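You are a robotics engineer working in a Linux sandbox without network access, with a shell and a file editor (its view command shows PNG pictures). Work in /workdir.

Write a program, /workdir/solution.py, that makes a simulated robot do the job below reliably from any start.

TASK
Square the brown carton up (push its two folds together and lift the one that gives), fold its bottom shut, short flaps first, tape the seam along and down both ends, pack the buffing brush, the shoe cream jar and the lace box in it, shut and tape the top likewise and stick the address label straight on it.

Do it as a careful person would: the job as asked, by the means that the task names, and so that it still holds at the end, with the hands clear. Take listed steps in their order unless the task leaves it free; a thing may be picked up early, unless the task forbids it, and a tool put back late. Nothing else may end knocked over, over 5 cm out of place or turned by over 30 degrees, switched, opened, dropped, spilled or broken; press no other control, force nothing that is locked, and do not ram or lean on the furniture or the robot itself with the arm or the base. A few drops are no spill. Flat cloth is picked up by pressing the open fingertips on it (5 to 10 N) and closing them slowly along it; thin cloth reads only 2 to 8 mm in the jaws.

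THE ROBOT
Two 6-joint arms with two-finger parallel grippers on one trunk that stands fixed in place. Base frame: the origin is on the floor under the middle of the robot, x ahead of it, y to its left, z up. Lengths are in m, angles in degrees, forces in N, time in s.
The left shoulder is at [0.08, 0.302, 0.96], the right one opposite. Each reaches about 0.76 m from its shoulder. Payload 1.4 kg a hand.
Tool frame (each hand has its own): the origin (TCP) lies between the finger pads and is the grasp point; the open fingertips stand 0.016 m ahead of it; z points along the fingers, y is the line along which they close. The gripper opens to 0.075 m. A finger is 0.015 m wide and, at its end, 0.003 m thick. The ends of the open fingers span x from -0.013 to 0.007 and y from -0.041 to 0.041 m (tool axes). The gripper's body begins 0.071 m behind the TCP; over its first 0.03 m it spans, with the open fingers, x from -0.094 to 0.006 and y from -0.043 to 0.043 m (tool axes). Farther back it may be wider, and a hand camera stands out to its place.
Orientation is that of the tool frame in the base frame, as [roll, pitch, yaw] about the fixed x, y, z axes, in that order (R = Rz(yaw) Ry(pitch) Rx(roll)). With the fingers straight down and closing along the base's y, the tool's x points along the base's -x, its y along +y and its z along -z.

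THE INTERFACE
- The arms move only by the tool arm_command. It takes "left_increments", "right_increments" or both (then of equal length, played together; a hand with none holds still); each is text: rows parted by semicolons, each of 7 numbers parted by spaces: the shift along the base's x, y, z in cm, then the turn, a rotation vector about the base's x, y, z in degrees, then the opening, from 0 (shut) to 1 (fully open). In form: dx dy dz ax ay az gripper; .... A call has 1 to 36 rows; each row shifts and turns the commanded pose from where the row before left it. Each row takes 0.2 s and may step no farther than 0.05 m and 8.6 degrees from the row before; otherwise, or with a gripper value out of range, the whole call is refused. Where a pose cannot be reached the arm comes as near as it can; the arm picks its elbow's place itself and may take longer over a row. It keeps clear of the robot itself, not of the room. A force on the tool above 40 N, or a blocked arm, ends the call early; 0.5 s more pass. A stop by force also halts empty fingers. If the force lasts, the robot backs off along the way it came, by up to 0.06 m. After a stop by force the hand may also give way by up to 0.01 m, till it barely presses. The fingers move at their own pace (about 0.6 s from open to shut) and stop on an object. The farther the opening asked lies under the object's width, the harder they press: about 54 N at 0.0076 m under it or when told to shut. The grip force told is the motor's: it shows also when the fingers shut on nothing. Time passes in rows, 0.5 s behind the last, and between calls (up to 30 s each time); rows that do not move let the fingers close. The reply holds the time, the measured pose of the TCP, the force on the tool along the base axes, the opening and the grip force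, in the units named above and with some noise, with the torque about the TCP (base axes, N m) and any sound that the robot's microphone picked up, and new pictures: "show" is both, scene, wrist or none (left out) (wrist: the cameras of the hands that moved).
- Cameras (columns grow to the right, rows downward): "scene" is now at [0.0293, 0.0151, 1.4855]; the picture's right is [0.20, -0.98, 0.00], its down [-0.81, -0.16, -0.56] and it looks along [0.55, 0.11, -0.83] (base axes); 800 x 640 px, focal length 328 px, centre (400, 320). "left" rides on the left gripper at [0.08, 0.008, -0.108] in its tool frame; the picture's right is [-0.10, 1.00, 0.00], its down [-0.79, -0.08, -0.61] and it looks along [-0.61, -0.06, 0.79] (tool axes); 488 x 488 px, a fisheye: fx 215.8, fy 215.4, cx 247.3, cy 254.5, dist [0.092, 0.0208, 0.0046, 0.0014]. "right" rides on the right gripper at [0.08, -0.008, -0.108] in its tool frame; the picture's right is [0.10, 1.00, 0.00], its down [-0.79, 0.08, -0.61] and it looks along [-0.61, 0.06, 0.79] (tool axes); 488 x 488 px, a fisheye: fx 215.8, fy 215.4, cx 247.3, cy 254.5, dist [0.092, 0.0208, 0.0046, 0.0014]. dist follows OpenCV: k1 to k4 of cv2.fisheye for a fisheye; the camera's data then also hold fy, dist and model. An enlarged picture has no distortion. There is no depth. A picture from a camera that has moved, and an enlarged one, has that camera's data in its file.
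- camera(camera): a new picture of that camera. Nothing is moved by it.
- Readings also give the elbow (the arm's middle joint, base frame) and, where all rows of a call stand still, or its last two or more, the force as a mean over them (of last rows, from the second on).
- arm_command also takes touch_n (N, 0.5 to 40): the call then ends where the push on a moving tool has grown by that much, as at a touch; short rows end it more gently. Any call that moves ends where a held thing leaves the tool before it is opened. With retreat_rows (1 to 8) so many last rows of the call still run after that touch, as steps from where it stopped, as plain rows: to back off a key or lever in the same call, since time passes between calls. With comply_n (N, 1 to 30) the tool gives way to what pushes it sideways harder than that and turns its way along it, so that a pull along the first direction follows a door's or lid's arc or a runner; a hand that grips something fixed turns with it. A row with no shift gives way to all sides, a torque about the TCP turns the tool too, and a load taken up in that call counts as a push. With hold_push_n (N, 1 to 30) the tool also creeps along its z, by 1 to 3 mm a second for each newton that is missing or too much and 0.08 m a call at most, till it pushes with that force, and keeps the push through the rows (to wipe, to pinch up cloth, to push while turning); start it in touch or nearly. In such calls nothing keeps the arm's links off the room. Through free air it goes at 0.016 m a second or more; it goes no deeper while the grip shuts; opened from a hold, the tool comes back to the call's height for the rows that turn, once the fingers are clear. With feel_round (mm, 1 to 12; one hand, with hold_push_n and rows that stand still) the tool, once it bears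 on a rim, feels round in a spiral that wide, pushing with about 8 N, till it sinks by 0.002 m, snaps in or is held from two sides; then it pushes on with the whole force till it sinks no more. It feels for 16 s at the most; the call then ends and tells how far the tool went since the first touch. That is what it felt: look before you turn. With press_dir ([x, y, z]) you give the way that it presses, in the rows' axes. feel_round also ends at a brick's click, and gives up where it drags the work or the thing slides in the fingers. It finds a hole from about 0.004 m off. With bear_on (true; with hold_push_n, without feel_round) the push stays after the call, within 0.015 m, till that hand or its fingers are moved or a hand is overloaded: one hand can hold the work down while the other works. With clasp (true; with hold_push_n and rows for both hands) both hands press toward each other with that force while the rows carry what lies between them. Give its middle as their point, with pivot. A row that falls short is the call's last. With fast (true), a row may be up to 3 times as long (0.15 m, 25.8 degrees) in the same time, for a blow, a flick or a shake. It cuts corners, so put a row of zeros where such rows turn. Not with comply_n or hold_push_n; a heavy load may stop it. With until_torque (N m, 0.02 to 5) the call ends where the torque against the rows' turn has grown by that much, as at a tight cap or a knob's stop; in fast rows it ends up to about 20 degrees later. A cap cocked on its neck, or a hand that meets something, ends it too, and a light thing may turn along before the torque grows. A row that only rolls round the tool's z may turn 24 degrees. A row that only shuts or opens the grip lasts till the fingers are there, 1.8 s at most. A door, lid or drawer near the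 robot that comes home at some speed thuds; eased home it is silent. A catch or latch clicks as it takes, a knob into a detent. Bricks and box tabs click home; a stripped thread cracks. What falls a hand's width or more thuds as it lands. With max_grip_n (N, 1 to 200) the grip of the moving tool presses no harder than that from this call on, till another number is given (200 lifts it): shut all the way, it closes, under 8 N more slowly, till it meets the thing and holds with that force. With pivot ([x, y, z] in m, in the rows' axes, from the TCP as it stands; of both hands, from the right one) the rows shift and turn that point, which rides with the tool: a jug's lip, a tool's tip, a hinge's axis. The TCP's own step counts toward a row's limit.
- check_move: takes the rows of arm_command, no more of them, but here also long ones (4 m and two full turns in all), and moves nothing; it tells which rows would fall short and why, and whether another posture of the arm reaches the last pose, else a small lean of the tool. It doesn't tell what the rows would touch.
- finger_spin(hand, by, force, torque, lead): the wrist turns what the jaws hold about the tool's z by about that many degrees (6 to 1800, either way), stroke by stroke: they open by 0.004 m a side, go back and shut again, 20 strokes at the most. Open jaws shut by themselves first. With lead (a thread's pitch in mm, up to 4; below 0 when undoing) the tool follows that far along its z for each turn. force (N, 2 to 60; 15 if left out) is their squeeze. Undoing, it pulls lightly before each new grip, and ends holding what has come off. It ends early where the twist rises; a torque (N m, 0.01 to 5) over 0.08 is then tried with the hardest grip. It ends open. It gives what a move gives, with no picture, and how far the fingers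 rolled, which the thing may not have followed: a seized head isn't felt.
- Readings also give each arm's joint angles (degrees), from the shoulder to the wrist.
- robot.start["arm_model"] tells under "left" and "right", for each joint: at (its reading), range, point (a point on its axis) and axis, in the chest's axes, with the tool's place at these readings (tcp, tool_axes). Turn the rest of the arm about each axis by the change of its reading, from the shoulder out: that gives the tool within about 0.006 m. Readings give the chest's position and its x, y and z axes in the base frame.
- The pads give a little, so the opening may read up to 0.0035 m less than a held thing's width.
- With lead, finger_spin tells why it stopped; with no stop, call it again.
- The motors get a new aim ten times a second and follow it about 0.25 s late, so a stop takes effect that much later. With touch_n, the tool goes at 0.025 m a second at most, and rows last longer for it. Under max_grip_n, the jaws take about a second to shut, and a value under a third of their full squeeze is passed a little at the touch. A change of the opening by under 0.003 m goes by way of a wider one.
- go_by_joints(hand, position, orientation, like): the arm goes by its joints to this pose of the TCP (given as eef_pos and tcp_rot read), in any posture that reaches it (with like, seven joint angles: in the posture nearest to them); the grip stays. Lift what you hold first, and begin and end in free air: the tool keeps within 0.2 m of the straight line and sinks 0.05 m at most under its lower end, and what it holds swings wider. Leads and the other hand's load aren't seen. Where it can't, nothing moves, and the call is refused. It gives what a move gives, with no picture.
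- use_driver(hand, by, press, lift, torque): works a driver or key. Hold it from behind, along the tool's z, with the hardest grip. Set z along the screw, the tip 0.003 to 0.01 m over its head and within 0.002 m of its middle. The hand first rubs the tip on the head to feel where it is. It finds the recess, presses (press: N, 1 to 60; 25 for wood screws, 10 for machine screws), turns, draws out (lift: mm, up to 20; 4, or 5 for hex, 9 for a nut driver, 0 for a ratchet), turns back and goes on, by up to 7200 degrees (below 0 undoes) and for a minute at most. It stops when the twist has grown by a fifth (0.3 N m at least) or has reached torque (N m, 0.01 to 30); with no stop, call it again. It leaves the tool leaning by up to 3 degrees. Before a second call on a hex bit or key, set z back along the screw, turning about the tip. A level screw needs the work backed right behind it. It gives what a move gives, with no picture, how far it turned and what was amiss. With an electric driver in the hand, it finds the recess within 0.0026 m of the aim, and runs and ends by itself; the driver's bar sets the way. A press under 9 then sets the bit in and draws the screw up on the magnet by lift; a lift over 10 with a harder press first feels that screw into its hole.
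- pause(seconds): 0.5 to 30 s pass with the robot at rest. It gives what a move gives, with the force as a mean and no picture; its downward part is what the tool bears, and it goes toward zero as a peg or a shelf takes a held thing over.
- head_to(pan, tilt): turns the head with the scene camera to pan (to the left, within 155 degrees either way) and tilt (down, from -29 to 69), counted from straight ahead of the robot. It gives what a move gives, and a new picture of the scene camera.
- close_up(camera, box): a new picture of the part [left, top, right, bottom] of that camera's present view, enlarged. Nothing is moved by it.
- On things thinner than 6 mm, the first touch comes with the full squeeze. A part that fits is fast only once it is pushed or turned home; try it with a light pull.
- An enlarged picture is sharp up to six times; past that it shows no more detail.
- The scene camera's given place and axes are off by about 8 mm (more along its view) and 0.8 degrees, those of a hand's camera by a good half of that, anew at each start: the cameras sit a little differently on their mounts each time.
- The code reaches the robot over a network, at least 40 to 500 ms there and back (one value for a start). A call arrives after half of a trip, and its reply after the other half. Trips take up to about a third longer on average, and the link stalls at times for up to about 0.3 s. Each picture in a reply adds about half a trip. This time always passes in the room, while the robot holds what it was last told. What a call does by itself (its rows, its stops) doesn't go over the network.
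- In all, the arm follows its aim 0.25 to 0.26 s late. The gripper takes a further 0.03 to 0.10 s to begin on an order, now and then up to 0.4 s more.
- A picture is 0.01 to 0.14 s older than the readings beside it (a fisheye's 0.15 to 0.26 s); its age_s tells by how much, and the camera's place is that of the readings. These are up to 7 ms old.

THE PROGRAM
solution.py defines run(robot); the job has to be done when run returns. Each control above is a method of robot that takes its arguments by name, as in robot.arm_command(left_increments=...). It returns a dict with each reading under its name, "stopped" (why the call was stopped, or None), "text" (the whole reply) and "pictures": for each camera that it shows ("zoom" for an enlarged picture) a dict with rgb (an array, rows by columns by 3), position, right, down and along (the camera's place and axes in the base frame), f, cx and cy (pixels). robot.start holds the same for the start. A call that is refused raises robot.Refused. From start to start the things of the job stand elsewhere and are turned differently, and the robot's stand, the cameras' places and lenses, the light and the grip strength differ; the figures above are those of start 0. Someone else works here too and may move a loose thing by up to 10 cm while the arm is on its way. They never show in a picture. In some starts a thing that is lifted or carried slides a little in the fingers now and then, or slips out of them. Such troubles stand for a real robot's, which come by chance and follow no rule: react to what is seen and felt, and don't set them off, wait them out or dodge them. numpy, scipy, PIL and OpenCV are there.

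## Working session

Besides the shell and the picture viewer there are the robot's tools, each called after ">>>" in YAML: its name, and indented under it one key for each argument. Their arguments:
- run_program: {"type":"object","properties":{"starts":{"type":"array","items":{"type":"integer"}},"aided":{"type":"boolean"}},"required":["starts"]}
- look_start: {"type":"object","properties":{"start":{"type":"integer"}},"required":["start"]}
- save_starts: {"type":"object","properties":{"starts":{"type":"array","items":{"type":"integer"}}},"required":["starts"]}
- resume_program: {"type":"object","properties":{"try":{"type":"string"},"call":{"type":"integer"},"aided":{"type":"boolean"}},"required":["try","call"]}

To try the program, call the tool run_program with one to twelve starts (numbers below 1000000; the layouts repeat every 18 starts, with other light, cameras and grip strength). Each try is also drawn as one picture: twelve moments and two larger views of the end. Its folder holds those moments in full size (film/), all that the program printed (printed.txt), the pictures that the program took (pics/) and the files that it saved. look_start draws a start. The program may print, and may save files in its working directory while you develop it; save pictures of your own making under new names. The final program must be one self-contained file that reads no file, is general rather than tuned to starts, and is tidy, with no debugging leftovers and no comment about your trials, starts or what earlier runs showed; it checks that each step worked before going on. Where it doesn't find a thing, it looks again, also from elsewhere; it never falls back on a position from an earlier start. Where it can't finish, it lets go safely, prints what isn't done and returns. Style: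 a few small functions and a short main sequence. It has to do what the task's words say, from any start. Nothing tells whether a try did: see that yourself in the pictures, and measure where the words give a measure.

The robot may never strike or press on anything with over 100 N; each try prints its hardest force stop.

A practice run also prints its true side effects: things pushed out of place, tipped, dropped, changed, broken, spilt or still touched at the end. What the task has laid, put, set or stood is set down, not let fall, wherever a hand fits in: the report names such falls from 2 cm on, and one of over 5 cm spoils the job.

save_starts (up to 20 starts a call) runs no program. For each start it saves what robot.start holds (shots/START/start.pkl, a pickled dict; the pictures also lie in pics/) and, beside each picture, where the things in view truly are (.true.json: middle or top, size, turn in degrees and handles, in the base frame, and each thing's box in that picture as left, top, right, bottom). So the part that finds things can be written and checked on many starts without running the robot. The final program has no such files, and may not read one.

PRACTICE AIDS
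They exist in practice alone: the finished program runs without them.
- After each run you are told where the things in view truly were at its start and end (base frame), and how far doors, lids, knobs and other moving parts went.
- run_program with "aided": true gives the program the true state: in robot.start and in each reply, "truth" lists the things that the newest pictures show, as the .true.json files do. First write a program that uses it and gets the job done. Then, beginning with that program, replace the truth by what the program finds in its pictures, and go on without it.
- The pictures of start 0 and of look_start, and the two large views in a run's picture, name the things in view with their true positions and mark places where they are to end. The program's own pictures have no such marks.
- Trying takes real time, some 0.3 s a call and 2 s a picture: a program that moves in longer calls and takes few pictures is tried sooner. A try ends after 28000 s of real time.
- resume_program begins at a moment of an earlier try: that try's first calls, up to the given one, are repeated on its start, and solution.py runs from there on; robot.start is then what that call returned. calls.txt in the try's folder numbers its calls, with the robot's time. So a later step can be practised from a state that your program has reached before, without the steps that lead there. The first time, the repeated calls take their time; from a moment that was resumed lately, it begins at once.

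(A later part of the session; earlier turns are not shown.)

```bash
cd /workdir; cat src/60* src/70*; cat dev/hook.py; cat dev/res.sh dev/sum.sh dev/build.sh
```

```text
# ---------------------------------------------------------------- taping

ROLLER, ROLLER_RADIUS = vec(0.1415, -0.0505, 0.032), 0.012
WALL, TOP = HALF_LENGTH + ROLLER_RADIUS, 0.004 + ROLLER_RADIUS      # where the roller's axis runs
ROLL = disc(0.054, 0.008, 0.056, 0.037, 0.0095)
ROLL_FACE = ROLL[1::2]
TAPE_ON_GUN = [ROLL[ROLL[:, 0] > 0.02], ROLL_FACE, disc(0.0125, 0.008, 0.056, *ROLLER[:2]),
               np.array([(x, y, z) for x, y in ((0.072, 0.0495), (0.1335, -0.0595), ROLLER[:2])
                         for z in (0.008, 0.056)])]
GUN_LIFTED = to(vec(0.42, -0.4, 0.91), rot(Z, -140) @ TAPING.R, at=TCP)


class Taper:
    """Steers the roller of the held gun along the seam, from the carton's right end to its left.

    The roller's place is told by how far along the seam and how far up it is, and the gun's slope.
    """

    def __init__(self, job):
        self.job, self.bot, self.arm = job, job.bot, job.bot.right
        self.hold = TAPING.R            # the tool's axes in the gun's
        self.steer, self.ray, self.place, self.rips = FREE, None, (-0.2, 0.03, 88), 0

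    def pose(self, along, up, slope, push=FREE):
        lid, nose = self.job.carton, -vec(0, cos(slope), sin(slope))
        return to(lid.at(0, along, up), lid.axes @ frame(-X, nose) @ self.hold, push=push)

    def fly(self, *way, speed=0.04):
        """Takes the roller through the air."""
        self.steer, self.place = FREE, way[-1]
        self.bot.go(right=[self.pose(*place) for place in way], speed=speed)
        self.bot.settle('right')

    def correct(self, shift):
        """Takes the roller to be so far from where it was thought to be."""
        self.arm.use(self.arm.at + self.arm.true_R.T @ shift)

    def see_gun(self, spread=6):
        """Corrects the roller's place and the gun's tilt in the fingers by a picture."""
        roller, axes = self.arm.now(), self.arm.true_R @ self.hold.T
        sight = self.job.sight(roller - 0.06 * axes[:, 0], 0.13)
        self.ray = unit(roller - sight.view.position)
        across = frame(self.ray, Z)[:, :2]
        orange = (sight.masks['tape'] + sight.masks['carton']) / 2 - 0.45
        evidence = orange - 0.5 * sight.masks['table']

        def placed(parts, x):
            return [roller + across @ x[:2] + (part - ROLLER) @ (axes @ rot(Y, x[2])).T
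                    for part in parts]

        def score(x):
            return (sight.covered(evidence, placed(TAPE_ON_GUN, x))[0] - 200 * (x[2] / spread) ** 2
                    - 2 * sight.covered(orange, placed([ROLL_FACE], x))[0])

        x = max((climb(score, (*shift, 0), (0.005, 0.005, 2))
                 for shift in product((-0.01, 0.01), repeat=2)), key=score)
        require(sight.share('carton', placed(TAPE_ON_GUN, x)) > 0.5, 'the tape gun is not seen')
        self.correct(across @ x[:2])
        self.hold = rot(Y, -x[2]) @ self.hold

    def roll(self, place, normal, press=0, tries=1):
        """Goes to a place on the seam and presses against the face with that outward normal."""
        axes, self.place = self.job.carton.axes, place
        normal, sideways = axes @ normal, axes[:, 0]
        onwards = np.cross(normal, sideways)
        for _ in range(tries):
            self.bot.go(right=self.pose(*place, self.steer - normal * press), speed=0.04)
            self.rips += self.bot.heard('rip')
            lag = self.arm.lag() - normal * (normal @ self.arm.lag())
            wanted = self.steer + 0.5 * self.arm.stiffness() @ lag
            self.steer = (onwards * np.clip(wanted @ onwards, -0.5, 1.5)
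                          + sideways * np.clip(wanted @ sideways, -1.5, 1.5))
            if norm(lag) < 0.005:
                break
        check_hold(self.job, 'right')
        require(norm(self.arm.lag()) < 0.03, 'the roller has left its way')

    def touch(self, place, normal, way=None):
        """Sets the roller lightly on a face, and corrects its place, along the way, by that."""
        outwards = self.job.carton.axes @ normal
        way = outwards if way is None else way / (way @ outwards)
        self.roll(place, normal)
        self.roll(place, normal, 1.8)
        self.correct(way * np.clip(outwards @ self.arm.lag(), -0.01, 0.01))
        self.roll(place, normal, 1.8)
        self.roll(place, normal, 3.2, tries=2)

    def run(self, end, normal, press):
        """Rolls on to a place in short steps."""
        start, end = vec(*self.place), vec(*end)
        for t in np.linspace(0, 1, int(norm((end - start)[:2]) / 0.011) + 2):
            self.roll(mix(start, end, t), normal, press, tries=2)


def lay_tape(job, taper):
    """Rolls the tape up the right end, along the seam and down the left end."""
    bot, lid = job.bot, job.carton
    holding_R, spot = lid.axes @ aim(-133, 26), lid.at(0.055, 0.02, 0.004)
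    taper.fly((-0.175, -0.03, 88), speed=0.1)
    taper.see_gun()
    taper.fly((-0.145, -0.05, 88))
    taper.touch((-WALL, -0.05, 88), -Y, taper.ray)
    taper.run((-WALL, -0.009, 88), -Y, 4.5)
    require(taper.rips, 'the tape does not stick')
    taper.fly((-WALL - 0.002, 0.004, 88), (-0.122, 0.022, 88), (-0.099, 0.023, 88))
    taper.touch((-0.099, TOP, 88), Z)
    taper.run((-0.04, TOP, 88), Z, 6)
    bot.go(to(push=FREE), speed=0.05)
    bot.go([to(bot.left.p + lid.axes @ vec(0, 0.03, 0.02)),
            to(spot + Z * 0.02 - holding_R[:, 2] * 0.06, holding_R, 0, at=TIP)], spin=60)
    taper.run((-0.01, TOP, 82), Z, 6)
    taper.run((0.075, TOP, 40), Z, 6)
    bot.go([to(spot + Z * 0.012), to(spot), to(push=-Z * 12)], speed=0.06)
    taper.roll((0.075, TOP, 36), Z, 1.8)
    taper.see_gun(spread=1)
    taper.touch((0.075, TOP, 36), Z, taper.ray)
    taper.run((0.102, TOP, 36), Z, 5.5)
    taper.fly((0.106, TOP, 36), (0.12, 0.02, 36), (0.133, 0.004, 36), (0.132, -0.008, 36))
    bot.go(to(push=lid.axes[:, 1] * 1.5 - Z * 11.5))
    taper.touch((WALL, -0.008, 36), Y)
    taper.run((WALL, -0.055, 36), Y, 4.5)
    taper.fly((WALL, -0.05, 36))


def cut_tape(job, taper):
    """Takes the left hand away and draws the gun off the carton, which cuts the tape."""
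    bot, left = job.bot, job.bot.left
    along, up, slope = taper.place
    taper.fly(taper.place)
    bot.go([to(push=FREE, at=TIP), to(left.now() + Z * 0.03 - left.R[:, 2] * 0.08),
            to(vec(0.42, 0.25, 0.97), aim(-40, 60))], spin=60)
    if along > 0.11:
        taper.fly((WALL + 0.002, up, 60), (0.14, -0.04, 60), (0.16, -0.02, 60), (0.17, 0, 60),
                  (0.17, 0.06, 62))
    else:
        taper.fly((along - 0.005, 0.08, max(slope, 60)))
    bot.go(right=[taper.pose(min(along, 0), 0.08, 80), taper.pose(-0.2, 0.08, 88)])


def tape(job):
    """Tapes the seam that the left hand holds shut, and down both ends."""
    bot, taper = job.bot, Taper(job)
    job.see_carton()
    pick(job, GUN, [TAPING])
    bot.right.load = 4, bot.right.load[1]
    upright = to(job.carton.at(-0.05, -0.23, 0.19), taper.pose(*taper.place)['R'])
    bot.go(right=[GUN_LIFTED, upright], spin=40)
    bot.right.use(TAPING.R.T @ (ROLLER - TAPING.p))
    try:
        taper.fly(taper.place, speed=0.2)
        job.see_carton()
        lay_tape(job, taper)
    finally:
        cut_tape(job, taper)
        bot.go(right=GUN_LIFTED, spin=40)
        put(job, 'right', job.gun_stand)
    bot.travel(READY, READY)
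    job.see_carton()


def seal(job):
    shut_long_flaps(job)
    tape(job)


# ---------------------------------------------------------------- the label

def take_label(job):
    """Pinches the end of the label that stands out of the feeder, and peels it off."""
    bot, label = job.bot, job.find(LABEL)

    def way(slant):
        R = label.axes @ aim(*slant, -90)
        return [to(label.at(x, 0, 0.075 + z), R, grip, at=TIP) for x, z, grip in (
            (-0.094, 0.05, 0.4), (-0.074, 0, 0.4), (-0.044, 0, 0.4), (-0.042, 0.012, 0),
            (-0.029, 0.06, 0), (-0.014, 0.1, 0), (-0.084, 0.13, 0))]

    slant = max(product((0, -10, 10, -20), (38, 42, 46, 50)),
                key=lambda slant: min(job.ease('left', way(slant), but=LABEL), 6))
    over, before, at_end, shut, *off = way(slant)
    bot.travel(over)
    bot.go(before)
    bot.settle('left', tries=2)
    bot.go(at_end, speed=0.05)
    bot.settle('left')
    bot.go(shut, speed=0.02)
    bot.pause(0.6)
    bot.go(off, speed=0.05)
    return slant


def stick_label(job):
    """Lays the label lengthwise on the near half of the top and presses it on."""
    bot = job.bot
    job.see_carton()
    (turn, dip), lid = take_label(job), job.carton

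    def laying(along, up, grip=0):
        return to(lid.at(-0.039, along, up), lid.axes @ aim(turn - 90, dip, -90), grip, at=TIP)

    def pressing(along, up, press=0):
        return to(lid.at(-0.039, along, 0.004 + up), lid.axes @ aim(35, 50), 0, -Z * press, at=TIP)

    def press(along, stay=False):
        bot.go(right=[pressing(along, 0.025), pressing(along, 0), pressing(along, 0, 6)], speed=0.06)
        if not stay:
            bot.go(right=[pressing(along, 0), pressing(along, 0.025)], speed=0.06)

    bot.go([to(vec(0.4, 0.12, 0.98), laying(0, 0)['R']), laying(0.044, 0.12)], pressing(-0.12, 0.08))
    bot.settle(tries=2)
    bot.go(laying(0.044, 0.016), speed=0.05)
    bot.settle('left')
    press(-0.04)
    press(-0.005, stay=True)
    bot.go([laying(0.044, 0.016, 0.15), laying(0.074, 0.017, 0.15), laying(0.094, 0.08, 0.15)], speed=0.04)
    bot.go(to(vec(0.4, 0.2, 0.98)), [pressing(-0.005, 0), pressing(-0.005, 0.025)])
    press(0.04)
    bot.go(right=pressing(-0.12, 0.08))
    bot.travel(READY, READY)


# ---------------------------------------------------------------- the whole job

def park_gun(job):
    move_gun(job, job.gun_stand)


def straighten(job):
    slide(job, job.turning_spot)


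def put_gun_back(job):
    home = job.homes[GUN]
    slide(job, job.turning_spot._replace(y=max(job.turning_spot.y, home.y + 0.24)))
    move_gun(job, home)


def shutting(end):
    """The steps that fold and tape one end of the carton."""
    return [*((f'fold the {hand} short flap of the {end}', step, hand)
              for step in (crease_short_flap, set_short_flap) for hand in SIDE),
            (f'fold the long flaps of the {end}', bring_to_taping),
            (f'tape the {end}', seal)]


STEPS = [('look over the table', survey),
         ('make room on the right', make_room, JAR),
         ('lay the tape gun ready', park_gun),
         *(('make room on the left', make_room, thing) for thing in (BRUSH, LACES)),
         ('square the carton up', square_up),
         ('stand it bottom up', tip_over, 1),
         *shutting('bottom'),
         ('turn it straight', straighten),
         ('lay it on its side', tip_over, 2),
         ('stand it upright', tip_over, 3),
         *((f'pack the {thing.name}', pack, thing) for thing in (BRUSH, JAR, LACES)),
         *shutting('top'),
         ('stick the label on', stick_label),
         ('put the tape gun back', put_gun_back)]


def back_off(job, hand):
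    """Takes the push off a hand, frees it of what it pinches or has lost, and draws it back."""
    bot, arm = job.bot, job.bot.arms[hand]
    arm.use(TCP)
    arm.rest()
    if hand in job.held and arm.gap < job.held[hand][1].width / 2:
        thing, arm.load = job.held.pop(hand)[0], None
        job.places[thing] = Place(*arm.p[:2], job.places[thing].yaw)
    bot.move(hand, to(grip=0 if hand in job.held else max(arm.grip, 0.4)))
    bot.move(hand, to(arm.p - arm.R[:, 2] * 0.04 + Z * 0.02), speed=0.08)


def set_back(job, hand):
    if hand in job.held:
        thing, grasp = job.held[hand]
        job.bot.travel(**{hand: holding(grasp, job.places[thing], HOVER)})
        put(job, hand, job.places[thing])


def retire(job, hand):
    job.bot.travel(**{hand: READY})


def let_go(job):
    """Brings the hands clear and empty from wherever a step has broken off."""
    for move, hand in product((back_off, set_back, retire), ('right', 'left')):
        with suppress(Failed, job.bot.robot.Refused):
            move(job, hand)


def carry_out(job, step, *details):
    """Tries a step up to three times. Tells whether it worked."""
    for _ in range(3):
        try:
            step(job, *details)
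            return True
        except (Failed, job.bot.robot.Refused) as failure:
            print(f'Trouble: {failure}.')
            let_go(job)
    return False


def run(robot):
    job = Job(robot)
    for number, (_, *step) in enumerate(STEPS):
        if not carry_out(job, *step):
            print('Not done:', '; '.join(dict.fromkeys(name for name, *_ in STEPS[number:])))
            return
    print('The carton is packed, taped and labelled.')

# ---- practice only
import pickle,time,traceback,base64,zlib,copy
np.set_printoptions(precision=4,suppress=True,linewidth=200)
TRUTH={}; FRESH={}; NOW=dict(t=0,calls=0); _log=open('log.txt','w'); T0=time.time(); RESUME=None; STOP=None
def log(*a): print('[%d t%.0f]'%(NOW['calls'],NOW['t']),*a,file=_log,flush=True)
class Spy:
    def __init__(s,robot): s._r=robot; s.start=robot.start; s.Refused=robot.Refused; s.note(robot.start)
    def note(s,r):
        if r.get('truth'):
            FRESH.clear()
            for t in r['truth']: FRESH[t['name'].replace('brown carton ','')]=t
            TRUTH.update(FRESH)
    def __getattr__(s,name):
        def call(**kw):
            r=getattr(s._r,name)(**kw); NOW['calls']+=1; NOW['t']=r.get('t',NOW['t']); s.note(r)
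            extra=[l for l in r['text'].split('\n') if not l.startswith(('t:','left_','right_','chest','head pan','left joints','right joints','stops so far','heard: rip'))]
            if extra and name in('arm_command','pause'): log('  >>',str(extra)[:260])
            return r
        return call
def mm(v): return ' '.join('%.0f'%(x*1e3) for x in v)
def pl(p): return 'None' if p is None else '(%.0f %.0f %.0f)'%(p[0]*1e3,p[1]*1e3,p[2])
def rep(bot,tag=''): log(tag,' | '.join('%s %s lag %s'%(h[0],mm(a.now()),mm(a.lag())) for h,a in bot.arms.items()))
def true_of(thing):
    t=FRESH.get({'tape gun':'red tape gun'}.get(thing.name,thing.name))
    return '' if not t else 'true %s z%.0f tilt %s'%(pl((*t['centre'][:2],t['yaw'])),t['centre'][2]*1e3,t['tilt'])
def true_carton():
    c=FRESH.get('brown carton'); s=''
    if c:
        yaw=wrap(c['yaw']+90,180); p=vec(*c['centre']); up=c['tilt'] in range(80,100)
        if up: p=p+rot(Z,yaw)@X*0.0765*(1 if p[2]>0.83 else -1)
        s='true %s z%.0f tilt %s '%(pl((*p[:2],yaw)),p[2]*1e3,c['tilt'])
    return s+' '.join('%s:%.0f'%(''.join(w[0] for w in k.replace('back','K').replace(' flap','').split()),t['now']) for k,t in sorted(FRESH.items()) if 'now' in t and (abs(t['now'])>2 or k=='back wall'))
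def after(owner,name,f):
    old=owner[name] if isinstance(owner,dict) else getattr(owner,name)
    def new(*a,**k):
        r=old(*a,**k); f(r,*a,**k); return r
    owner.__setitem__(name,new) if isinstance(owner,dict) else setattr(owner,name,new)
G=globals()
def _located(r,s,thing,around=None):
    log('  locate',thing.name,'wrist' if s.view.fisheye else '',pl(r),r and '%.2f %.2f'%tuple(s.share(c,[r.placed(p) for p in thing.parts]) for c in(thing.colour,'table')),true_of(thing))
after(Sight,'locate',_located)
after(Job,'see_carton',lambda r,j,*a,**k: log('  carton',pl(j.carton),r[1].round(),'%.2f %.3f'%tuple(r[0].share(c,j.carton_parts((*j.carton[:3],*r[1]))) for c in('carton','table')),'spill %.2f'%r[0].spill('carton',j.carton_parts((*j.carton[:3],*r[1]))),true_carton()))
after(Taper,'roll',lambda r,t,q,n,press=0,**k: log('    roll %.0f %.0f e%.0f N%.1f at'%(q[0]*1e3,q[1]*1e3,q[2],press),mm(t.job.carton.own(t.arm.now())),'steer',(t.steer@t.job.carton.axes).round(1),'rips',t.rips,'RIP'*t.bot.heard('rip')))
def _gun(r,t,*a,**k):
    lid=t.job.carton
    if a and TRUTH: t.bot.robot.camera(camera='scene')
    g=FRESH.get('red tape gun'); s=''
    if g:
        c=TRUTH['brown carton']; yaw=wrap(c['yaw']+90,180); p=vec(*c['centre']); p=p+rot(Z,yaw)@X*0.0765*(1 if p[2]>0.83 else -1); tl=Place(p[0],p[1],yaw,lid.z)
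        Gm=t.arm.true_R@t.hold.T; hd=vec(*g['handles'][0])-g['centre']; w=np.cross(unit(Gm@vec(-0.097,-0.018,0)),unit(hd)); s='true '+mm(tl.own(g['centre']+from_rotvec(np.degrees(w))@Gm@(ROLLER-Z*0.029)))+' tilt %s'%(np.degrees(w)@Gm).round(1)
    log('  gun' if not a else '  touched',mm(TAPING.R@t.arm.at+TAPING.p-ROLLER),'pitch %.1f'%turn_between(t.hold,TAPING.R)[1],'now',mm(lid.own(t.arm.now())),s)
after(Taper,'see_gun',_gun); after(Taper,'touch',_gun)
after(G,'pick',lambda r,j,thing,*a: log('  picked',thing.name,'gap',j.bot.arms[r.hand].gap))
after(G,'put',lambda r,j,h,p: log('  put',pl(p)))
after(G,'take_label',lambda r,j: log('  label dip',r,j.bot.left.gap))
import sys
def _caller():
    f=sys._getframe(2)
    while f.f_code.co_name in('go','move','together','travel','settle','new','send','_sent'): f=f.f_back
    return '%s:%d'%(f.f_code.co_name,f.f_lineno)
def _sent(r,b,rows,**k): log('      .',_caller(),' | '.join('%s %s lag %s g%.0f'%(h[0],mm(b.arms[h].now()),mm(b.arms[h].lag()),b.arms[h].gap*1e3) for h in rows))
after(Bot,'send',_sent)
_cmd=Arm.command
def _command(a):
    r=_cmd(a); q=joints_for(a.hand,*r[:2]); over=q is not None and min(*(q-LIMITS[:,0]),*(LIMITS[:,1]-q))<0.31
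    if over and not getattr(a,'over',0): log('  !! limit',a.hand,q.round(),mm(a.p))
    a.over=over; return r
Arm.command=_command
def dump(job,i):
    b=job.bot; keep=b.robot,b.reply,b.overview; b.robot=None; b.reply={k:v for k,v in b.reply.items() if k!='pictures'}
    ov=b.overview and ({**b.overview.picture,'rgb':None},b.overview.size)
    st=dict(i=i,calls=NOW['calls'],job={k:v for k,v in vars(job).items() if k not in('bot','places','held','homes')},places={t.name:p for t,p in job.places.items()},homes={t.name:p for t,p in job.homes.items()},arms={h:vars(a) for h,a in b.arms.items()},mounts=b.mounts,ov=ov,reply=b.reply)
    def plain(x): return ('P',*x) if isinstance(x,Place) else {k:plain(v) for k,v in x.items()} if isinstance(x,dict) else x
    pickle.dump(plain(st),open('state%02d.pkl'%i,'wb')); b.robot,b.reply,b.overview=keep
def restore(robot,blob):
    def rich(x): return Place(*x[1:]) if isinstance(x,tuple) and len(x)==5 and isinstance(x[0],str) else {k:rich(v) for k,v in x.items()} if isinstance(x,dict) else x
    st=min((rich(pickle.loads(zlib.decompress(base64.b64decode(b)))) for b in blob),key=lambda st:abs(st['reply']['t']-robot.start['t'])+norm(vec(*st['reply']['left_eef_pos'])-robot.start['left_eef_pos'])*100); NOW['calls']=st['calls']; job=Job(robot); b=job.bot; vars(job).update(st['job'])
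    job.places.update({t:st['places'][t.name] for t in(FLAT,GUN,JAR,BRUSH,LACES,LABEL) if t.name in st['places']})
    job.homes={t:st['homes'][t.name] for t in(GUN,JAR,BRUSH,LACES) if t.name in st.get('homes',{})}
    for h,a in b.arms.items(): vars(a).update(st['arms'][h])
    b.mounts=st['mounts']; b.overview=View({**st['ov'][0],'rgb':np.zeros((*st['ov'][1][::-1],3),np.uint8)}); return job,st['i']
_Finit=Failed.__init__
def _failed(e,*a):
    _Finit(e,*a); log('FAILED',str(a)[:150],[(f.name,f.lineno) for f in traceback.extract_stack()[-7:-1] if f.name not in('require','new','take','send')])
Failed.__init__=_failed
_letgo=let_go
def let_go(job):
    rep(job.bot); job.bot.robot.camera(camera='scene'); log(true_carton()); _letgo(job)
def run(robot):
    robot=Spy(robot); job,first=restore(robot,RESUME) if RESUME else (Job(robot),0)
    for i,(name,*step) in list(enumerate(STEPS))[first:STOP]:
        if i: dump(job,i)
        log('==',i,name,'real %.0f'%(time.time()-T0))
        try: ok=carry_out(job,*step)
        except Exception: log('CRASH',traceback.format_exc()[-700:]); ok=False
        if not ok: print('GAVE UP',i,name); log('GAVE UP'); return
    if job.carton: job.sight(job.carton.at(),0.2)
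    log('DONE',true_carton(),true_of(LABEL),'real %.0f'%(time.time()-T0)); print('DONE')
#!/bin/bash
# res.sh "RUN:STEP RUN:STEP" [STOP] [extra]: build a solution that resumes before that step; prints the calls
cd /workdir; python3 - "$@" <<'P'
import sys,pickle,zlib,base64
B=[]
for a in sys.argv[1].split():
    r,i=a.split(':'); b=open('runs/%s/state%02d.pkl'%(r,int(i)),'rb').read(); print(r,'call',pickle.loads(b)['calls']); B.append(base64.b64encode(zlib.compress(b)))
open('/tmp/res.py','w').write('RESUME=%r\nSTOP=%s\n'%(B,sys.argv[2] if len(sys.argv)>2 else None))
P
dev/build.sh dev/hook.py /tmp/res.py $3
#!/bin/bash
# sum.sh RUNPREFIX: failures and last step of each start
cd /workdir; for d in runs/$1_*; do echo "--- $d: $(grep '==' $d/log.txt | tail -1)"; awk '/==/{s=$4} /FAILED|CRASH|DONE|GAVE/{print "s" s, $0}' $d/log.txt | cut -c1-${2:-230} | head -${3:-8}; done
#!/bin/bash
# build.sh [extra files]: src/*.py plus extras
cd /workdir; cat src/*.py "$@" > solution.py; python3 -m py_compile solution.py && python3 -m pyflakes solution.py 2>/dev/null | grep -v redefinition; true
```

```bash
cd /workdir; ls runs | tail -12; dev/sum.sh 075 200 10; cat dev/off.py
```

```text
074_start14
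074_start3
074_start6
074_start7
075_start0
075_start1
075_start10
075_start13
075_start14
075_start3
075_start6
075_start7
--- runs/075_start0: [121 t184] == 2 lay the tape gun ready real 266
s2 [127 t190] FAILED ('the tape gun is out of reach',) [('move_gun', 1106), ('shift', 1040), ('pick', 1000), ('hover', 968)]
s2 [134 t198] FAILED ('the tape gun is out of reach',) [('move_gun', 1106), ('shift', 1040), ('pick', 1000), ('hover', 968)]
s2 [141 t205] FAILED ('the tape gun is out of reach',) [('move_gun', 1106), ('shift', 1040), ('pick', 1000), ('hover', 968)]
s2 [148 t212] GAVE UP
--- runs/075_start1: [121 t176] == 2 lay the tape gun ready real 251
s2 [127 t181] FAILED ('the tape gun is out of reach',) [('move_gun', 1106), ('shift', 1040), ('pick', 1000), ('hover', 968)]
s2 [134 t188] FAILED ('the tape gun is out of reach',) [('move_gun', 1106), ('shift', 1040), ('pick', 1000), ('hover', 968)]
s2 [141 t195] FAILED ('the tape gun is out of reach',) [('move_gun', 1106), ('shift', 1040), ('pick', 1000), ('hover', 968)]
s2 [148 t202] GAVE UP
--- runs/075_start10: [380 t709] == 16 pack the buffing brush real 967
s3 [142 t245] FAILED ('stopped in row 1 (left hand): the force on the tool passed its limit at 40 N (the readings are from after the stop); the commanded pose is now the m [('release', 1023), ('move',
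s16 [396 t737] FAILED ('stopped in row 2 (left hand): the force on the tool passed its limit at 50 N (the readings are from after the stop); the commanded pose is now the m [('carry_out', 1763), ('pac
s16 [425 t788] FAILED ('stopped in row 3 (left hand): the arm was blocked (hand on something outside); the commanded pose is now the measured one',) [('carry_out', 1763), ('pack', 1132), ('settle', 37
s16 [452 t836] FAILED ('the left arm cannot reach so far',) [('move', 329), ('go', 319), ('_command', 1843), ('command', 268), ('solve', 259)]
s16 [465 t860] GAVE UP
--- runs/075_start13: [189 t328] == 6 stand it bottom up real 447
s6 [194 t338] FAILED ('a pose was out of reach',) [('tip_over', 1281), ('together', 333), ('go', 320)]
s6 [206 t360] FAILED ('a pose was out of reach',) [('tip_over', 1281), ('together', 333), ('go', 320)]
s6 [218 t383] FAILED ('a pose was out of reach',) [('tip_over', 1281), ('together', 333), ('go', 320)]
s6 [225 t397] GAVE UP
--- runs/075_start14: [173 t311] == 5 square the carton up real 419
s5 [221 t404] FAILED ('the carton does not stay square',) [('_run_code', 88), ('<module>', 74), ('run', 1872), ('carry_out', 1763), ('square_up', 1251)]
s5 [250 t451] FAILED ('the carton does not look as it should',) [('<module>', 74), ('run', 1872), ('carry_out', 1763), ('square_up', 1251), ('see_carton', 881)]
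s5 [260 t463] FAILED ('the carton does not look as it should',) [('<module>', 74), ('run', 1872), ('carry_out', 1763), ('square_up', 1241), ('see_carton', 881)]
s5 [267 t474] GAVE UP
--- runs/075_start3: [240 t428] == 12 tape the bottom real 609
s12 [318 t528] FAILED ('stopped in row 13 (left hand): the arm was blocked (hand on something outside); the commanded pose is now the measured one',) [('tape', 1619), ('lay_tape', 1580), ('go', 320)]
s12 [407 t651] FAILED ('stopped in row 13 (left hand): the arm was blocked (hand on something outside); the commanded pose is now the measured one',) [('tape', 1619), ('lay_tape', 1580), ('go', 320)]
s12 [494 t772] FAILED ('stopped in row 13 (left hand): the arm was blocked (hand on something outside); the commanded pose is now the measured one',) [('tape', 1619), ('lay_tape', 1580), ('go', 320)]
s12 [513 t805] GAVE UP
--- runs/075_start6: [278 t491] == 12 tape the bottom real 647
s12 [370 t601] FAILED ('stopped in row 1 (left hand): the arm was blocked (hand on something outside); the commanded pose is now the measured one',) [('tape', 1619), ('lay_tape', 1586), ('go', 320)]
s12 [464 t728] FAILED ('stopped in row 13 (left hand): the arm was blocked (hand on something outside); the commanded pose is now the measured one',) [('tape', 1619), ('lay_tape', 1580), ('go', 320)]
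s12 [556 t850] FAILED ('stopped in row 13 (left hand): the arm was blocked (hand on something outside); the commanded pose is now the measured one',) [('tape', 1619), ('lay_tape', 1580), ('go', 320)]
s12 [562 t861] FAILED ('the right arm cannot reach so far',) [('tape', 1622), ('go', 319), ('_command', 1843), ('command', 268), ('solve', 259)]
s12 [575 t882] GAVE UP
--- runs/075_start7: [185 t342] == 5 square the carton up real 445
s4 [178 t330] FAILED ('stopped in row 1 (left hand): the force on the tool passed its limit at 40 N (the readings are from after the stop); the commanded pose is now the m [('release', 1023), ('move',
s5 [205 t378] FAILED ('stopped in row 1 (right hand): the arm was blocked (hand on something outside); the commanded pose is now the measured one',) [('square_up', 1247), ('crack', 1206), ('go', 320)]
s5 [235 t430] FAILED ('the carton does not open',) [('<module>', 74), ('run', 1872), ('carry_out', 1763), ('square_up', 1247), ('crack', 1207)]
s5 [248 t452] FAILED ('stopped in row 2 (right hand): the force on the tool passed its limit at 40 N (the readings are from after the stop); the commanded pose is now the  [('drag_flat', 1174), ('toge
s5 [255 t466] GAVE UP
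import os,glob,pickle,json,sys,time; os.chdir('/workdir')
for f in sorted(glob.glob('src/*.py')): exec(compile(open(f).read(),f,'exec'))
np.set_printoptions(precision=4,suppress=True,linewidth=200)
def save(im,f='v/a.png'): cv2.imwrite(f,np.ascontiguousarray(im[...,::-1]))
def sheet(ims,cols,w=None,f='v/a.png'):
    if w: ims=[cv2.resize(i,(w,int(i.shape[0]*w/i.shape[1])),interpolation=cv2.INTER_AREA) for i in ims]
    h=max(i.shape[0] for i in ims); w=max(i.shape[1] for i in ims); ims=[np.pad(i,((0,h-i.shape[0]),(0,w-i.shape[1]),(0,0))) for i in ims]; ims+=[ims[0]*0]*(-len(ims)%cols)
    save(np.vstack([np.hstack(ims[i:i+cols]) for i in range(0,len(ims),cols)]),f)
def survey_of(d):
    S=pickle.load(open(d+'/survey.pkl','rb')); return [View(*v) for v in S['views']],S['truth']
def true_flat(T):
    w=T['back wall']; a=-vec(*w['axis'][:2],0); l=np.cross(Z,a); return vec(*w['pivot'][:2],TABLE)+l*0.185,bearing(a)
RUNS=sorted(glob.glob('runs/070_*'),key=lambda s:int(s.split('start')[1]))
LAY=pickle.load(open('dev/layouts.pkl','rb'))
def layout(d): return LAY[int(d.split('start')[1])%18]
def start_truth(d):
    T=dict(survey_of(d)[1]); T.update({k:t for k,t in layout(d).items() if isinstance(t,dict)})
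    n=int(d.split('start')[1])%18
    T.setdefault('red tape gun',dict(centre=[0.548,-0.384,0.769],yaw=12) if n==6 else dict(centre=[0.439,-0.327,0.769],yaw=10)); return T
def pic(f):
    j=json.load(open(f[:-4]+'.json')); j=j.get('camera',j) if isinstance(j.get('camera'),dict) else j
    j['rgb']=cv2.imread(f)[...,::-1].copy(); return j
def fake_job(n):
    L=LAY[n]; job=Job.__new__(Job); job.held={}; job.homes={}; job.carton=None; job.turns=0; job.lean=-88; job.folds=[0]*4
    def P(k,turn=0,period=180):
        t=L[k]; return Place(*t['centre'][:2],wrap(t['yaw']+turn,period))
    job.places={JAR:P('shoe cream jar',0,10),BRUSH:P('buffing brush'),LACES:P('lace box'),FLAT:Place(*L['flat'][0],L['flat'][1])}
    job.places[GUN]=P('red tape gun',0,360) if 'red tape gun' in L else Place(0.548,-0.384,12)
    if 'label feeder' in L: f=P('label feeder',90); job.places[LABEL]=Place(*f.at(-0.026)[:2],f.yaw)
    else:
        d=[d for d in RUNS if int(d.split('start')[1])==n]; t=d and survey_of(d[0])[1].get('address label'); job.places[LABEL]=Place(*t['centre'][:2],wrap(t['yaw']+90,180)) if t else Place(0.63,0.27,0)
    job.front,_,job.right_edge,job.left_edge=L['table']
    if n==12: job.front,job.right_edge,job.left_edge=0.19,-0.6,0.6
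    if job.left_edge<0.5: job.left_edge=0.55
    plan(job); return job
def num(f): return int(f.split('/')[-1].split('_')[0])
def pics(run,kind): return sorted(glob.glob('runs/%s/pics/*_%s.png'%(run,kind)),key=num)
def state(run): return pickle.load(open(sorted(glob.glob('runs/%s/state*.pkl'%run))[-1],'rb'))
def scene_sight(run,f):
    st=state(run); return Sight(View(pic(f)).mounted(st['mounts']['scene']),st['job']['blue'])
def draw(S,parts,col=(0,255,0),im=None):
    im=S.view.rgb.copy() if im is None else im
    for p in parts: cv2.polylines(im,[cv2.convexHull(np.int32(S.view.project(p)))],True,col,1)
    return im
```

```bash
cd /workdir; awk '/== 16/{p=1} p' runs/075_*10*/log.txt | head -70 | cut -c1-260
```

```text
[380 t709] == 16 pack the buffing brush real 967
[381 t714]       . hover:969 l 264 392 855 lag 1 -2 1 g68
[382 t716]       . hover:970 l 264 391 819 lag 1 -1 2 g68
[383 t716]       . look_down:957 l 263 390 819 lag 2 -0 2 g68
[385 t718]   locate buffing brush wrist (260 390 86) 0.99 0.00 true (267 389 -94) z757 tilt 0
[386 t720]       . take:985 l 255 389 759 lag 5 1 2 g68
[387 t721]       . take:986 l 256 389 760 lag 4 1 1 g68
[388 t723]       . take:987 l 258 389 760 lag 1 1 1 g41
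[390 t726]       . take:993 l 257 390 856 lag 2 0 0 g41
[390 t726]   picked buffing brush gap 0.0413
[391 t726]   carton (320 -44 1) [ 1. -6.  6.  2.] 0.95 0.016 spill 0.00 true (378 -39 2) z895 tilt 180 Kb:90 fb:90 lb:90 lw:89 rw:89
[392 t729]       . pack:1127 l 359 238 969 lag 1 2 1 g41
[393 t732]       . pack:1128 l 308 -46 963 lag 2 2 2 g41
[394 t733]       . pack:1129 l 310 -45 961 lag -0 1 4 g41
[395 t736]       . pack:1131 l 399 -68 909 lag -35 26 -116 g41
[396 t737]   >> ['stopped in row 2 (left hand): the force on the tool passed its limit at 50 N (the readings are from after the stop); the commanded pose is now the measured one']
[396 t737] FAILED ('stopped in row 2 (left hand): the force on the tool passed its limit at 50 N (the readings are from after the stop); the commanded pose is now the m [('carry_out', 1763), ('pack', 1132), ('settle', 372)]
[396 t737]  l 402 -67 923 lag 0 0 0 | r 301 -331 957 lag 0 0 0
[397 t737] true (456 -58 4) z895 tilt 180 Kb:90 fb:90 ft:2 lw:89 rw:89
[398 t739]       . back_off:1737 r 298 -330 973 lag 0 0 0 g64
[399 t740]       . back_off:1738 r 297 -330 1033 lag 1 -0 0 g64
[400 t741]       . back_off:1737 l 402 -68 924 lag -0 -0 -0 g41
[401 t743]       . back_off:1738 l 373 -65 957 lag 2 -1 16 g41
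[402 t747]       . set_back:1744 l 255 387 842 lag 5 3 14 g41
[403 t748]       . put:1029 l 256 390 767 lag 3 -0 14 g41
[404 t749]       . put:1030 l 255 388 775 lag 5 2 6 g41
[405 t750]       . put:1033 l 257 389 758 lag 3 1 1 g41
[406 t752]       . release:1023 l 266 389 759 lag -7 1 0 g68
[407 t753]       . put:1036 l 254 385 848 lag 6 5 8 g68
[407 t753]   put (260 390 -94)
[408 t755]       . retire:1749 r 297 -330 976 lag 0 -0 0 g64
[409 t760]       . retire:1749 l 294 327 968 lag 12 4 5 g68
[410 t765]       . hover:969 l 255 385 848 lag 5 5 8 g68
[411 t766]       . hover:970 l 256 385 813 lag 3 5 8 g68
[412 t767]       . look_down:957 l 255 390 818 lag 5 0 3 g68
[414 t768]   locate buffing brush wrist (258 390 87) 0.99 0.00 true (266 388 -93) z757 tilt 0
[415 t770]       . take:985 l 257 392 758 lag 1 -2 3 g68
[416 t771]       . take:986 l 257 391 760 lag 1 -1 1 g68
[417 t773]       . take:987 l 256 391 759 lag 2 -1 2 g41
[419 t777]       . take:993 l 250 390 854 lag 8 0 2 g41
[419 t777]   picked buffing brush gap 0.041
[420 t777]   carton (400 -65 4) [ 0. -3.  7.  1.] 0.95 0.015 spill -0.00 true (456 -58 4) z895 tilt 180 Kb:90 fb:90 lw:89 rw:89
[421 t780]       . pack:1127 l 345 243 972 lag 15 -3 -2 g41
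[422 t783]       . pack:1128 l 382 -52 985 lag 8 -14 -20 g41
[423 t784]       . pack:1129 l 388 -64 968 lag 2 -2 -3 g41
[424 t787]       . pack:1131 l 468 -83 913 lag -25 21 -121 g41
[425 t788]   >> ['stopped in row 3 (left hand): the arm was blocked (hand on something outside); the commanded pose is now the measured one']
[425 t788] FAILED ('stopped in row 3 (left hand): the arm was blocked (hand on something outside); the commanded pose is now the measured one',) [('carry_out', 1763), ('pack', 1132), ('settle', 372)]
[425 t788]  l 469 -81 920 lag 0 0 0 | r 296 -330 975 lag 0 0 0
[426 t788] true (523 -72 4) z895 tilt 180 Kb:90 Kw:91 fb:90 ft:3 lw:89 rw:89
[427 t790]       . back_off:1737 r 296 -330 975 lag -0 -0 0 g64
[428 t792]       . back_off:1738 r 296 -330 1035 lag 1 0 -0 g64
[429 t792]       . back_off:1737 l 470 -81 921 lag -0 -0 -0 g41
[430 t794]       . back_off:1738 l 445 -80 956 lag 0 -0 18 g41
[431 t799]       . set_back:1744 l 256 387 841 lag 2 3 15 g41
[432 t800]       . put:1029 l 255 390 766 lag 3 -0 15 g41
[433 t801]       . put:1030 l 253 388 774 lag 5 2 7 g41
[434 t803]       . put:1033 l 255 389 757 lag 3 1 2 g41
[435 t804]       . release:1023 l 267 389 758 lag -9 1 1 g68
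[436 t806]       . put:1036 l 253 387 848 lag 5 3 8 g68
[436 t806]   put (258 390 -93)
[437 t807]       . retire:1749 r 297 -330 976 lag 1 0 -0 g64
[438 t812]       . retire:1749 l 294 327 969 lag 13 4 5 g68
[439 t817]       . hover:969 l 253 385 847 lag 5 5 9 g68
[440 t818]       . hover:970 l 256 386 813 lag 2 4 8 g68
[441 t819]       . look_down:957 l 255 389 819 lag 3 1 2 g68
[443 t820]   locate buffing brush wrist (256 389 87) 1.00 0.00 true (263 387 -93) z757 tilt 0
[444 t822]       . take:985 l 255 387 758 lag 1 1 3 g68
[445 t823]       . take:986 l 255 388 759 lag 1 1 2 g68
[446 t826]       . take:987 l 252 388 759 lag 3 1 2 g41
```

```bash
cd /workdir; awk '/== 13/{p=1} /== 16/{p=0} p' runs/075_start10/log.txt | cut -c1-200; cat dev/mont.py; ls runs/075_start10/pics | tail -22
```

```text
[352 t640] == 13 turn it straight real 894
[353 t640]   carton (447 -119 46) [54. 56. 90. 90.] 0.95 0.011 spill 0.03 true (453 -115 46) z866 tilt 90 Kb:90 Kw:91 fb:90 lb:90 lw:89 rb:91 rw:89
[354 t648]       . slide:1309 l 317 -61 865 lag -1 -1 2 g0 | r 510 -248 866 lag -2 0 0 g0
[355 t649]       . slide:1310 l 316 -60 863 lag 0 -2 3 g0 | r 507 -248 863 lag 1 -0 4 g0
[356 t650]       . slide:1311 l 322 -65 865 lag 9 -11 2 g0 | r 506 -246 861 lag -12 12 5 g0
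[357 t654]       . slide:1312 l 308 82 865 lag 2 -13 2 g0 | r 325 -176 871 lag -15 17 -4 g0
[358 t657]       . slide:1314 l 282 118 934 lag 2 1 2 g0 | r 270 -206 930 lag -4 1 -2 g0
[359 t660]       . slide:1315 l 308 331 955 lag 2 1 2 g0 | r 303 -331 958 lag -2 1 2 g0
[360 t660]   carton (362 -48 2) [90. 90. 90. 90.] 0.97 0.006 spill 0.00 true (370 -45 2) z866 tilt 90 Kb:90 fb:90 lb:90 lw:89 rb:90 rw:89
[360 t660] == 14 lay it on its side real 915
[361 t660]   carton (362 -48 1) [90. 90. 90. 90.] 0.97 0.006 spill 0.00 true (370 -45 2) z866 tilt 90 Kb:90 fb:90 lb:90 lw:89 rb:90 rw:89
[362 t666]       . tip_over:1278 l 356 114 895 lag 2 1 2 g64 | r 366 -212 893 lag -1 0 4 g64
[363 t667]       . tip_over:1279 l 360 89 856 lag -2 2 1 g64 | r 365 -187 855 lag -1 1 2 g64
[364 t668]       . tip_over:1280 l 356 91 855 lag 2 -0 2 g64 | r 363 -187 855 lag 1 -0 2 g64
[365 t671]       . tip_over:1281 l 362 69 855 lag -3 -3 2 g64 | r 369 -167 853 lag -5 6 4 g64
[366 t675]       . tip_over:1284 l 352 71 836 lag -2 -3 0 g64 | r 349 -164 828 lag 1 6 8 g64
[367 t677]       . tip_over:1287 l 353 73 818 lag -3 -4 -3 g65 | r 353 -161 821 lag -3 3 -6 g64
[368 t680]       . tip_over:1288 l 348 118 848 lag 2 0 1 g64 | r 351 -209 842 lag -1 0 7 g64
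[369 t684]       . tip_over:1289 l 308 330 957 lag 2 1 1 g64 | r 303 -333 958 lag -3 3 1 g64
[370 t684]   carton (364 -46 0) [2.] 0.94 0.020 spill 0.00 true (374 -41 1) z895 tilt 180 Kb:90 fb:90 lb:90 lw:89 rw:89
[370 t684] == 15 stand it upright real 942
[371 t684]   carton (364 -46 0) [2.] 0.94 0.021 spill -0.00 true (374 -41 1) z895 tilt 180 Kb:90 fb:90 lb:90 lw:89 rw:89
[372 t690]       . tip_over:1278 l 361 118 855 lag 2 -0 4 g64 | r 366 -211 855 lag -0 2 4 g64
[373 t691]       . tip_over:1279 l 364 91 819 lag -1 2 -1 g64 | r 367 -186 817 lag -1 2 2 g64
[373 t691]   !! limit left [ 13.  42. 162. -88.  57.  99.] 363 93 818
[374 t692]       . tip_over:1280 l 359 93 816 lag 4 -0 3 g64 | r 365 -185 815 lag 1 0 3 g64
[375 t694]       . tip_over:1281 l 367 75 809 lag -4 -7 9 g64 | r 370 -165 812 lag -4 6 6 g64
[376 t699]       . tip_over:1284 l 357 78 804 lag 3 -9 9 g64 | r 365 -161 824 lag -5 2 -11 g64
[377 t700]   >> ['the left forearm leant on something, up to 7 N']
[377 t700]       . tip_over:1287 l 361 77 787 lag -1 -9 5 g64 | r 365 -161 808 lag -5 2 -16 g64
[378 t703]       . tip_over:1288 l 361 94 852 lag -1 -0 3 g64 | r 360 -184 850 lag 0 1 5 g64
[379 t709]       . tip_over:1289 l 308 332 955 lag 1 -0 3 g64 | r 302 -331 957 lag -1 0 2 g64
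[380 t709]   carton (320 -44 1) [ 0. -6.  6.  2.] 0.95 0.016 spill 0.00 true (378 -39 2) z895 tilt 180 Kb:90 fb:90 lb:90 lw:89 rw:89
import sys,glob,re
from PIL import Image,ImageDraw
# mont.py RUN pattern cols width [from] [to]; scene pictures are cropped to the work area
run=sorted(glob.glob('/workdir/runs/%s*'%sys.argv[1]))[-1] if sys.argv[1]!='-' else sorted(glob.glob('/workdir/runs/*'),key=lambda s:int(s.split('/')[-1].split('_')[0]))[-1]
fs=sorted((f for f in glob.glob(run+'/pics/*.png') if re.search(sys.argv[2],f.split('/')[-1])),key=lambda f:int(f.split('/')[-1].split('_')[0]))
cols=int(sys.argv[3]);w=int(sys.argv[4])
a=int(sys.argv[5]) if len(sys.argv)>5 else 0; b=int(sys.argv[6]) if len(sys.argv)>6 else None
fs=fs[a:b]
ims=[Image.open(f).convert('RGB') for f in fs]; ims=[i.crop((200,130,600,450)) if 'scene' in f else i for i,f in zip(ims,fs)]
ims=[i.resize((w,i.height*w//i.width),Image.LANCZOS) for i in ims]
h=max(i.height for i in ims)
M=Image.new('RGB',(cols*w,h*((len(ims)+cols-1)//cols)))
for i,(im,f) in enumerate(zip(ims,fs)):
    ImageDraw.Draw(im).text((3,3),f.split('/')[-1][:-4],fill=(255,255,0)); M.paste(im,((i%cols)*w,(i//cols)*h))
M.save('/workdir/v/m.png'); print(run,len(fs),M.size)
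418_zoom.json
418_zoom.png
428_zoom.json
428_zoom.png
433_left.json
433_left.png
439_zoom.json
439_zoom.png
445_scene.json
445_scene.png
462_left.json
462_left.png
469_zoom.json
469_zoom.png
475_scene.json
475_scene.png
492_left.json
492_left.png
498_zoom.json
498_zoom.png
503_scene.json
503_scene.png
```

```bash
cd /workdir; python3 dev/mont.py 075_start10 'zoom|scene' 3 400 -12 -3; grep -n "tip" dev/tp.py | head; sed -n 1,80p dev/tp.py; tail -c 1500 runs/075_start10/printed.txt; ls runs/075_start10
```

```text
/workdir/runs/075_start10 9 (1200, 960)
4:def tip(b,xy0,yaw0,k,xy1,yaw1,shut=False,turn=1,force=10,spot=(0.01,0,0)):
HALF_L,HALF_W,REACH,SHUT=0.1136,0.0785,0.127,0.055
def box_R(yaw,k): return rot(Z,yaw)@rot(Y,90*k)
def rest_height(R,shut): return TABLE+abs(R[2,2])*HALF_W+max(R[2,0]*(SHUT if shut else REACH),-R[2,0]*REACH)
def tip(b,xy0,yaw0,k,xy1,yaw1,shut=False,turn=1,force=10,spot=(0.01,0,0)):
    def pose(h,t,style,lift=0,out=0,push=0):
        s=SIDE[h]; yaw=yaw0+(yaw1-yaw0)*t; R=box_R(yaw,k+turn*t); phi,iota=style
        C=A(*(A(xy0)+(A(xy1)-A(xy0))*t),rest_height(R,shut)+lift)
        T=box_R(yaw,phi/90+turn*t)@frame(rot(Z,-s*iota)@X,y=-s*Z)
        return to(C+R@(A(spot)+Y*s*(HALF_L+out)),T,0.85,push=-s*R[:,1]*push,at=TIP)
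    marks=[(0,0,0.03),(0,0,0),(0.4,0.018,0),(0.7,0.018,0),(1,0.018,0),(1,0,0.03)]
    def score(h,style): return min(margin(h,w['p']-w['R']@TIP,w['R']) for w in (pose(h,m[0],style,*m[1:]) for m in marks))
    style={h:max(((p,i) for p in range(15,60 if turn else 95,5) for i in(35,45,55,65)),key=lambda s:score(h,s)) for h in SIDE}
    print(style,[round(score(h,style[h])) for h in SIDE])
    def go(*steps,**kw): b.go(*[[pose(h,t,style[h],*rest) for t,*rest in steps] for h in SIDE],**kw)
    go((0,0.07,0.05),(0,0,0.025),w=60); b.settle('left','right',n=1); b.rep('beside')
    go((0,0,0),v=0.04); go((0,0,0,force)); b.rep('clasp')
    go(*[(t,0.018,0,force) for t in np.linspace(0,1,10)],v=0.1,w=30); b.carton('turned'); b.rep()
    go((1,-0.003,0,force),v=0.04); b.carton('down'); b.rep()
    go((1,0,0),(1,0,0.03),v=0.06)
    b.go(*[to(a.p+Z*0.04+(SIDE[h]*Y-X)*0.05,turn_toward(a.R)) for h,a in b.arm.items()]); b.carton('free')
def turn_toward(R): return turn(R,frame(A(0.5,0,-1),-X),0.5)
Trouble: stopped in row 1 (left hand): the force on the tool passed its limit at 40 N (the readings are from after the stop); the commanded pose is now the measured one.
Trouble: stopped in row 2 (left hand): the force on the tool passed its limit at 50 N (the readings are from after the stop); the commanded pose is now the measured one.
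Trouble: stopped in row 3 (left hand): the arm was blocked (hand on something outside); the commanded pose is now the measured one.
Trouble: the left arm cannot reach so far.
GAVE UP 16 pack the buffing brush
calls.txt
film
film.png
log.txt
pics
printed.txt
solution.py
state01.pkl
state02.pkl
state03.pkl
state04.pkl
state05.pkl
state06.pkl
state07.pkl
state08.pkl
state09.pkl
state10.pkl
state11.pkl
state12.pkl
state13.pkl
state14.pkl
state15.pkl
state16.pkl
```

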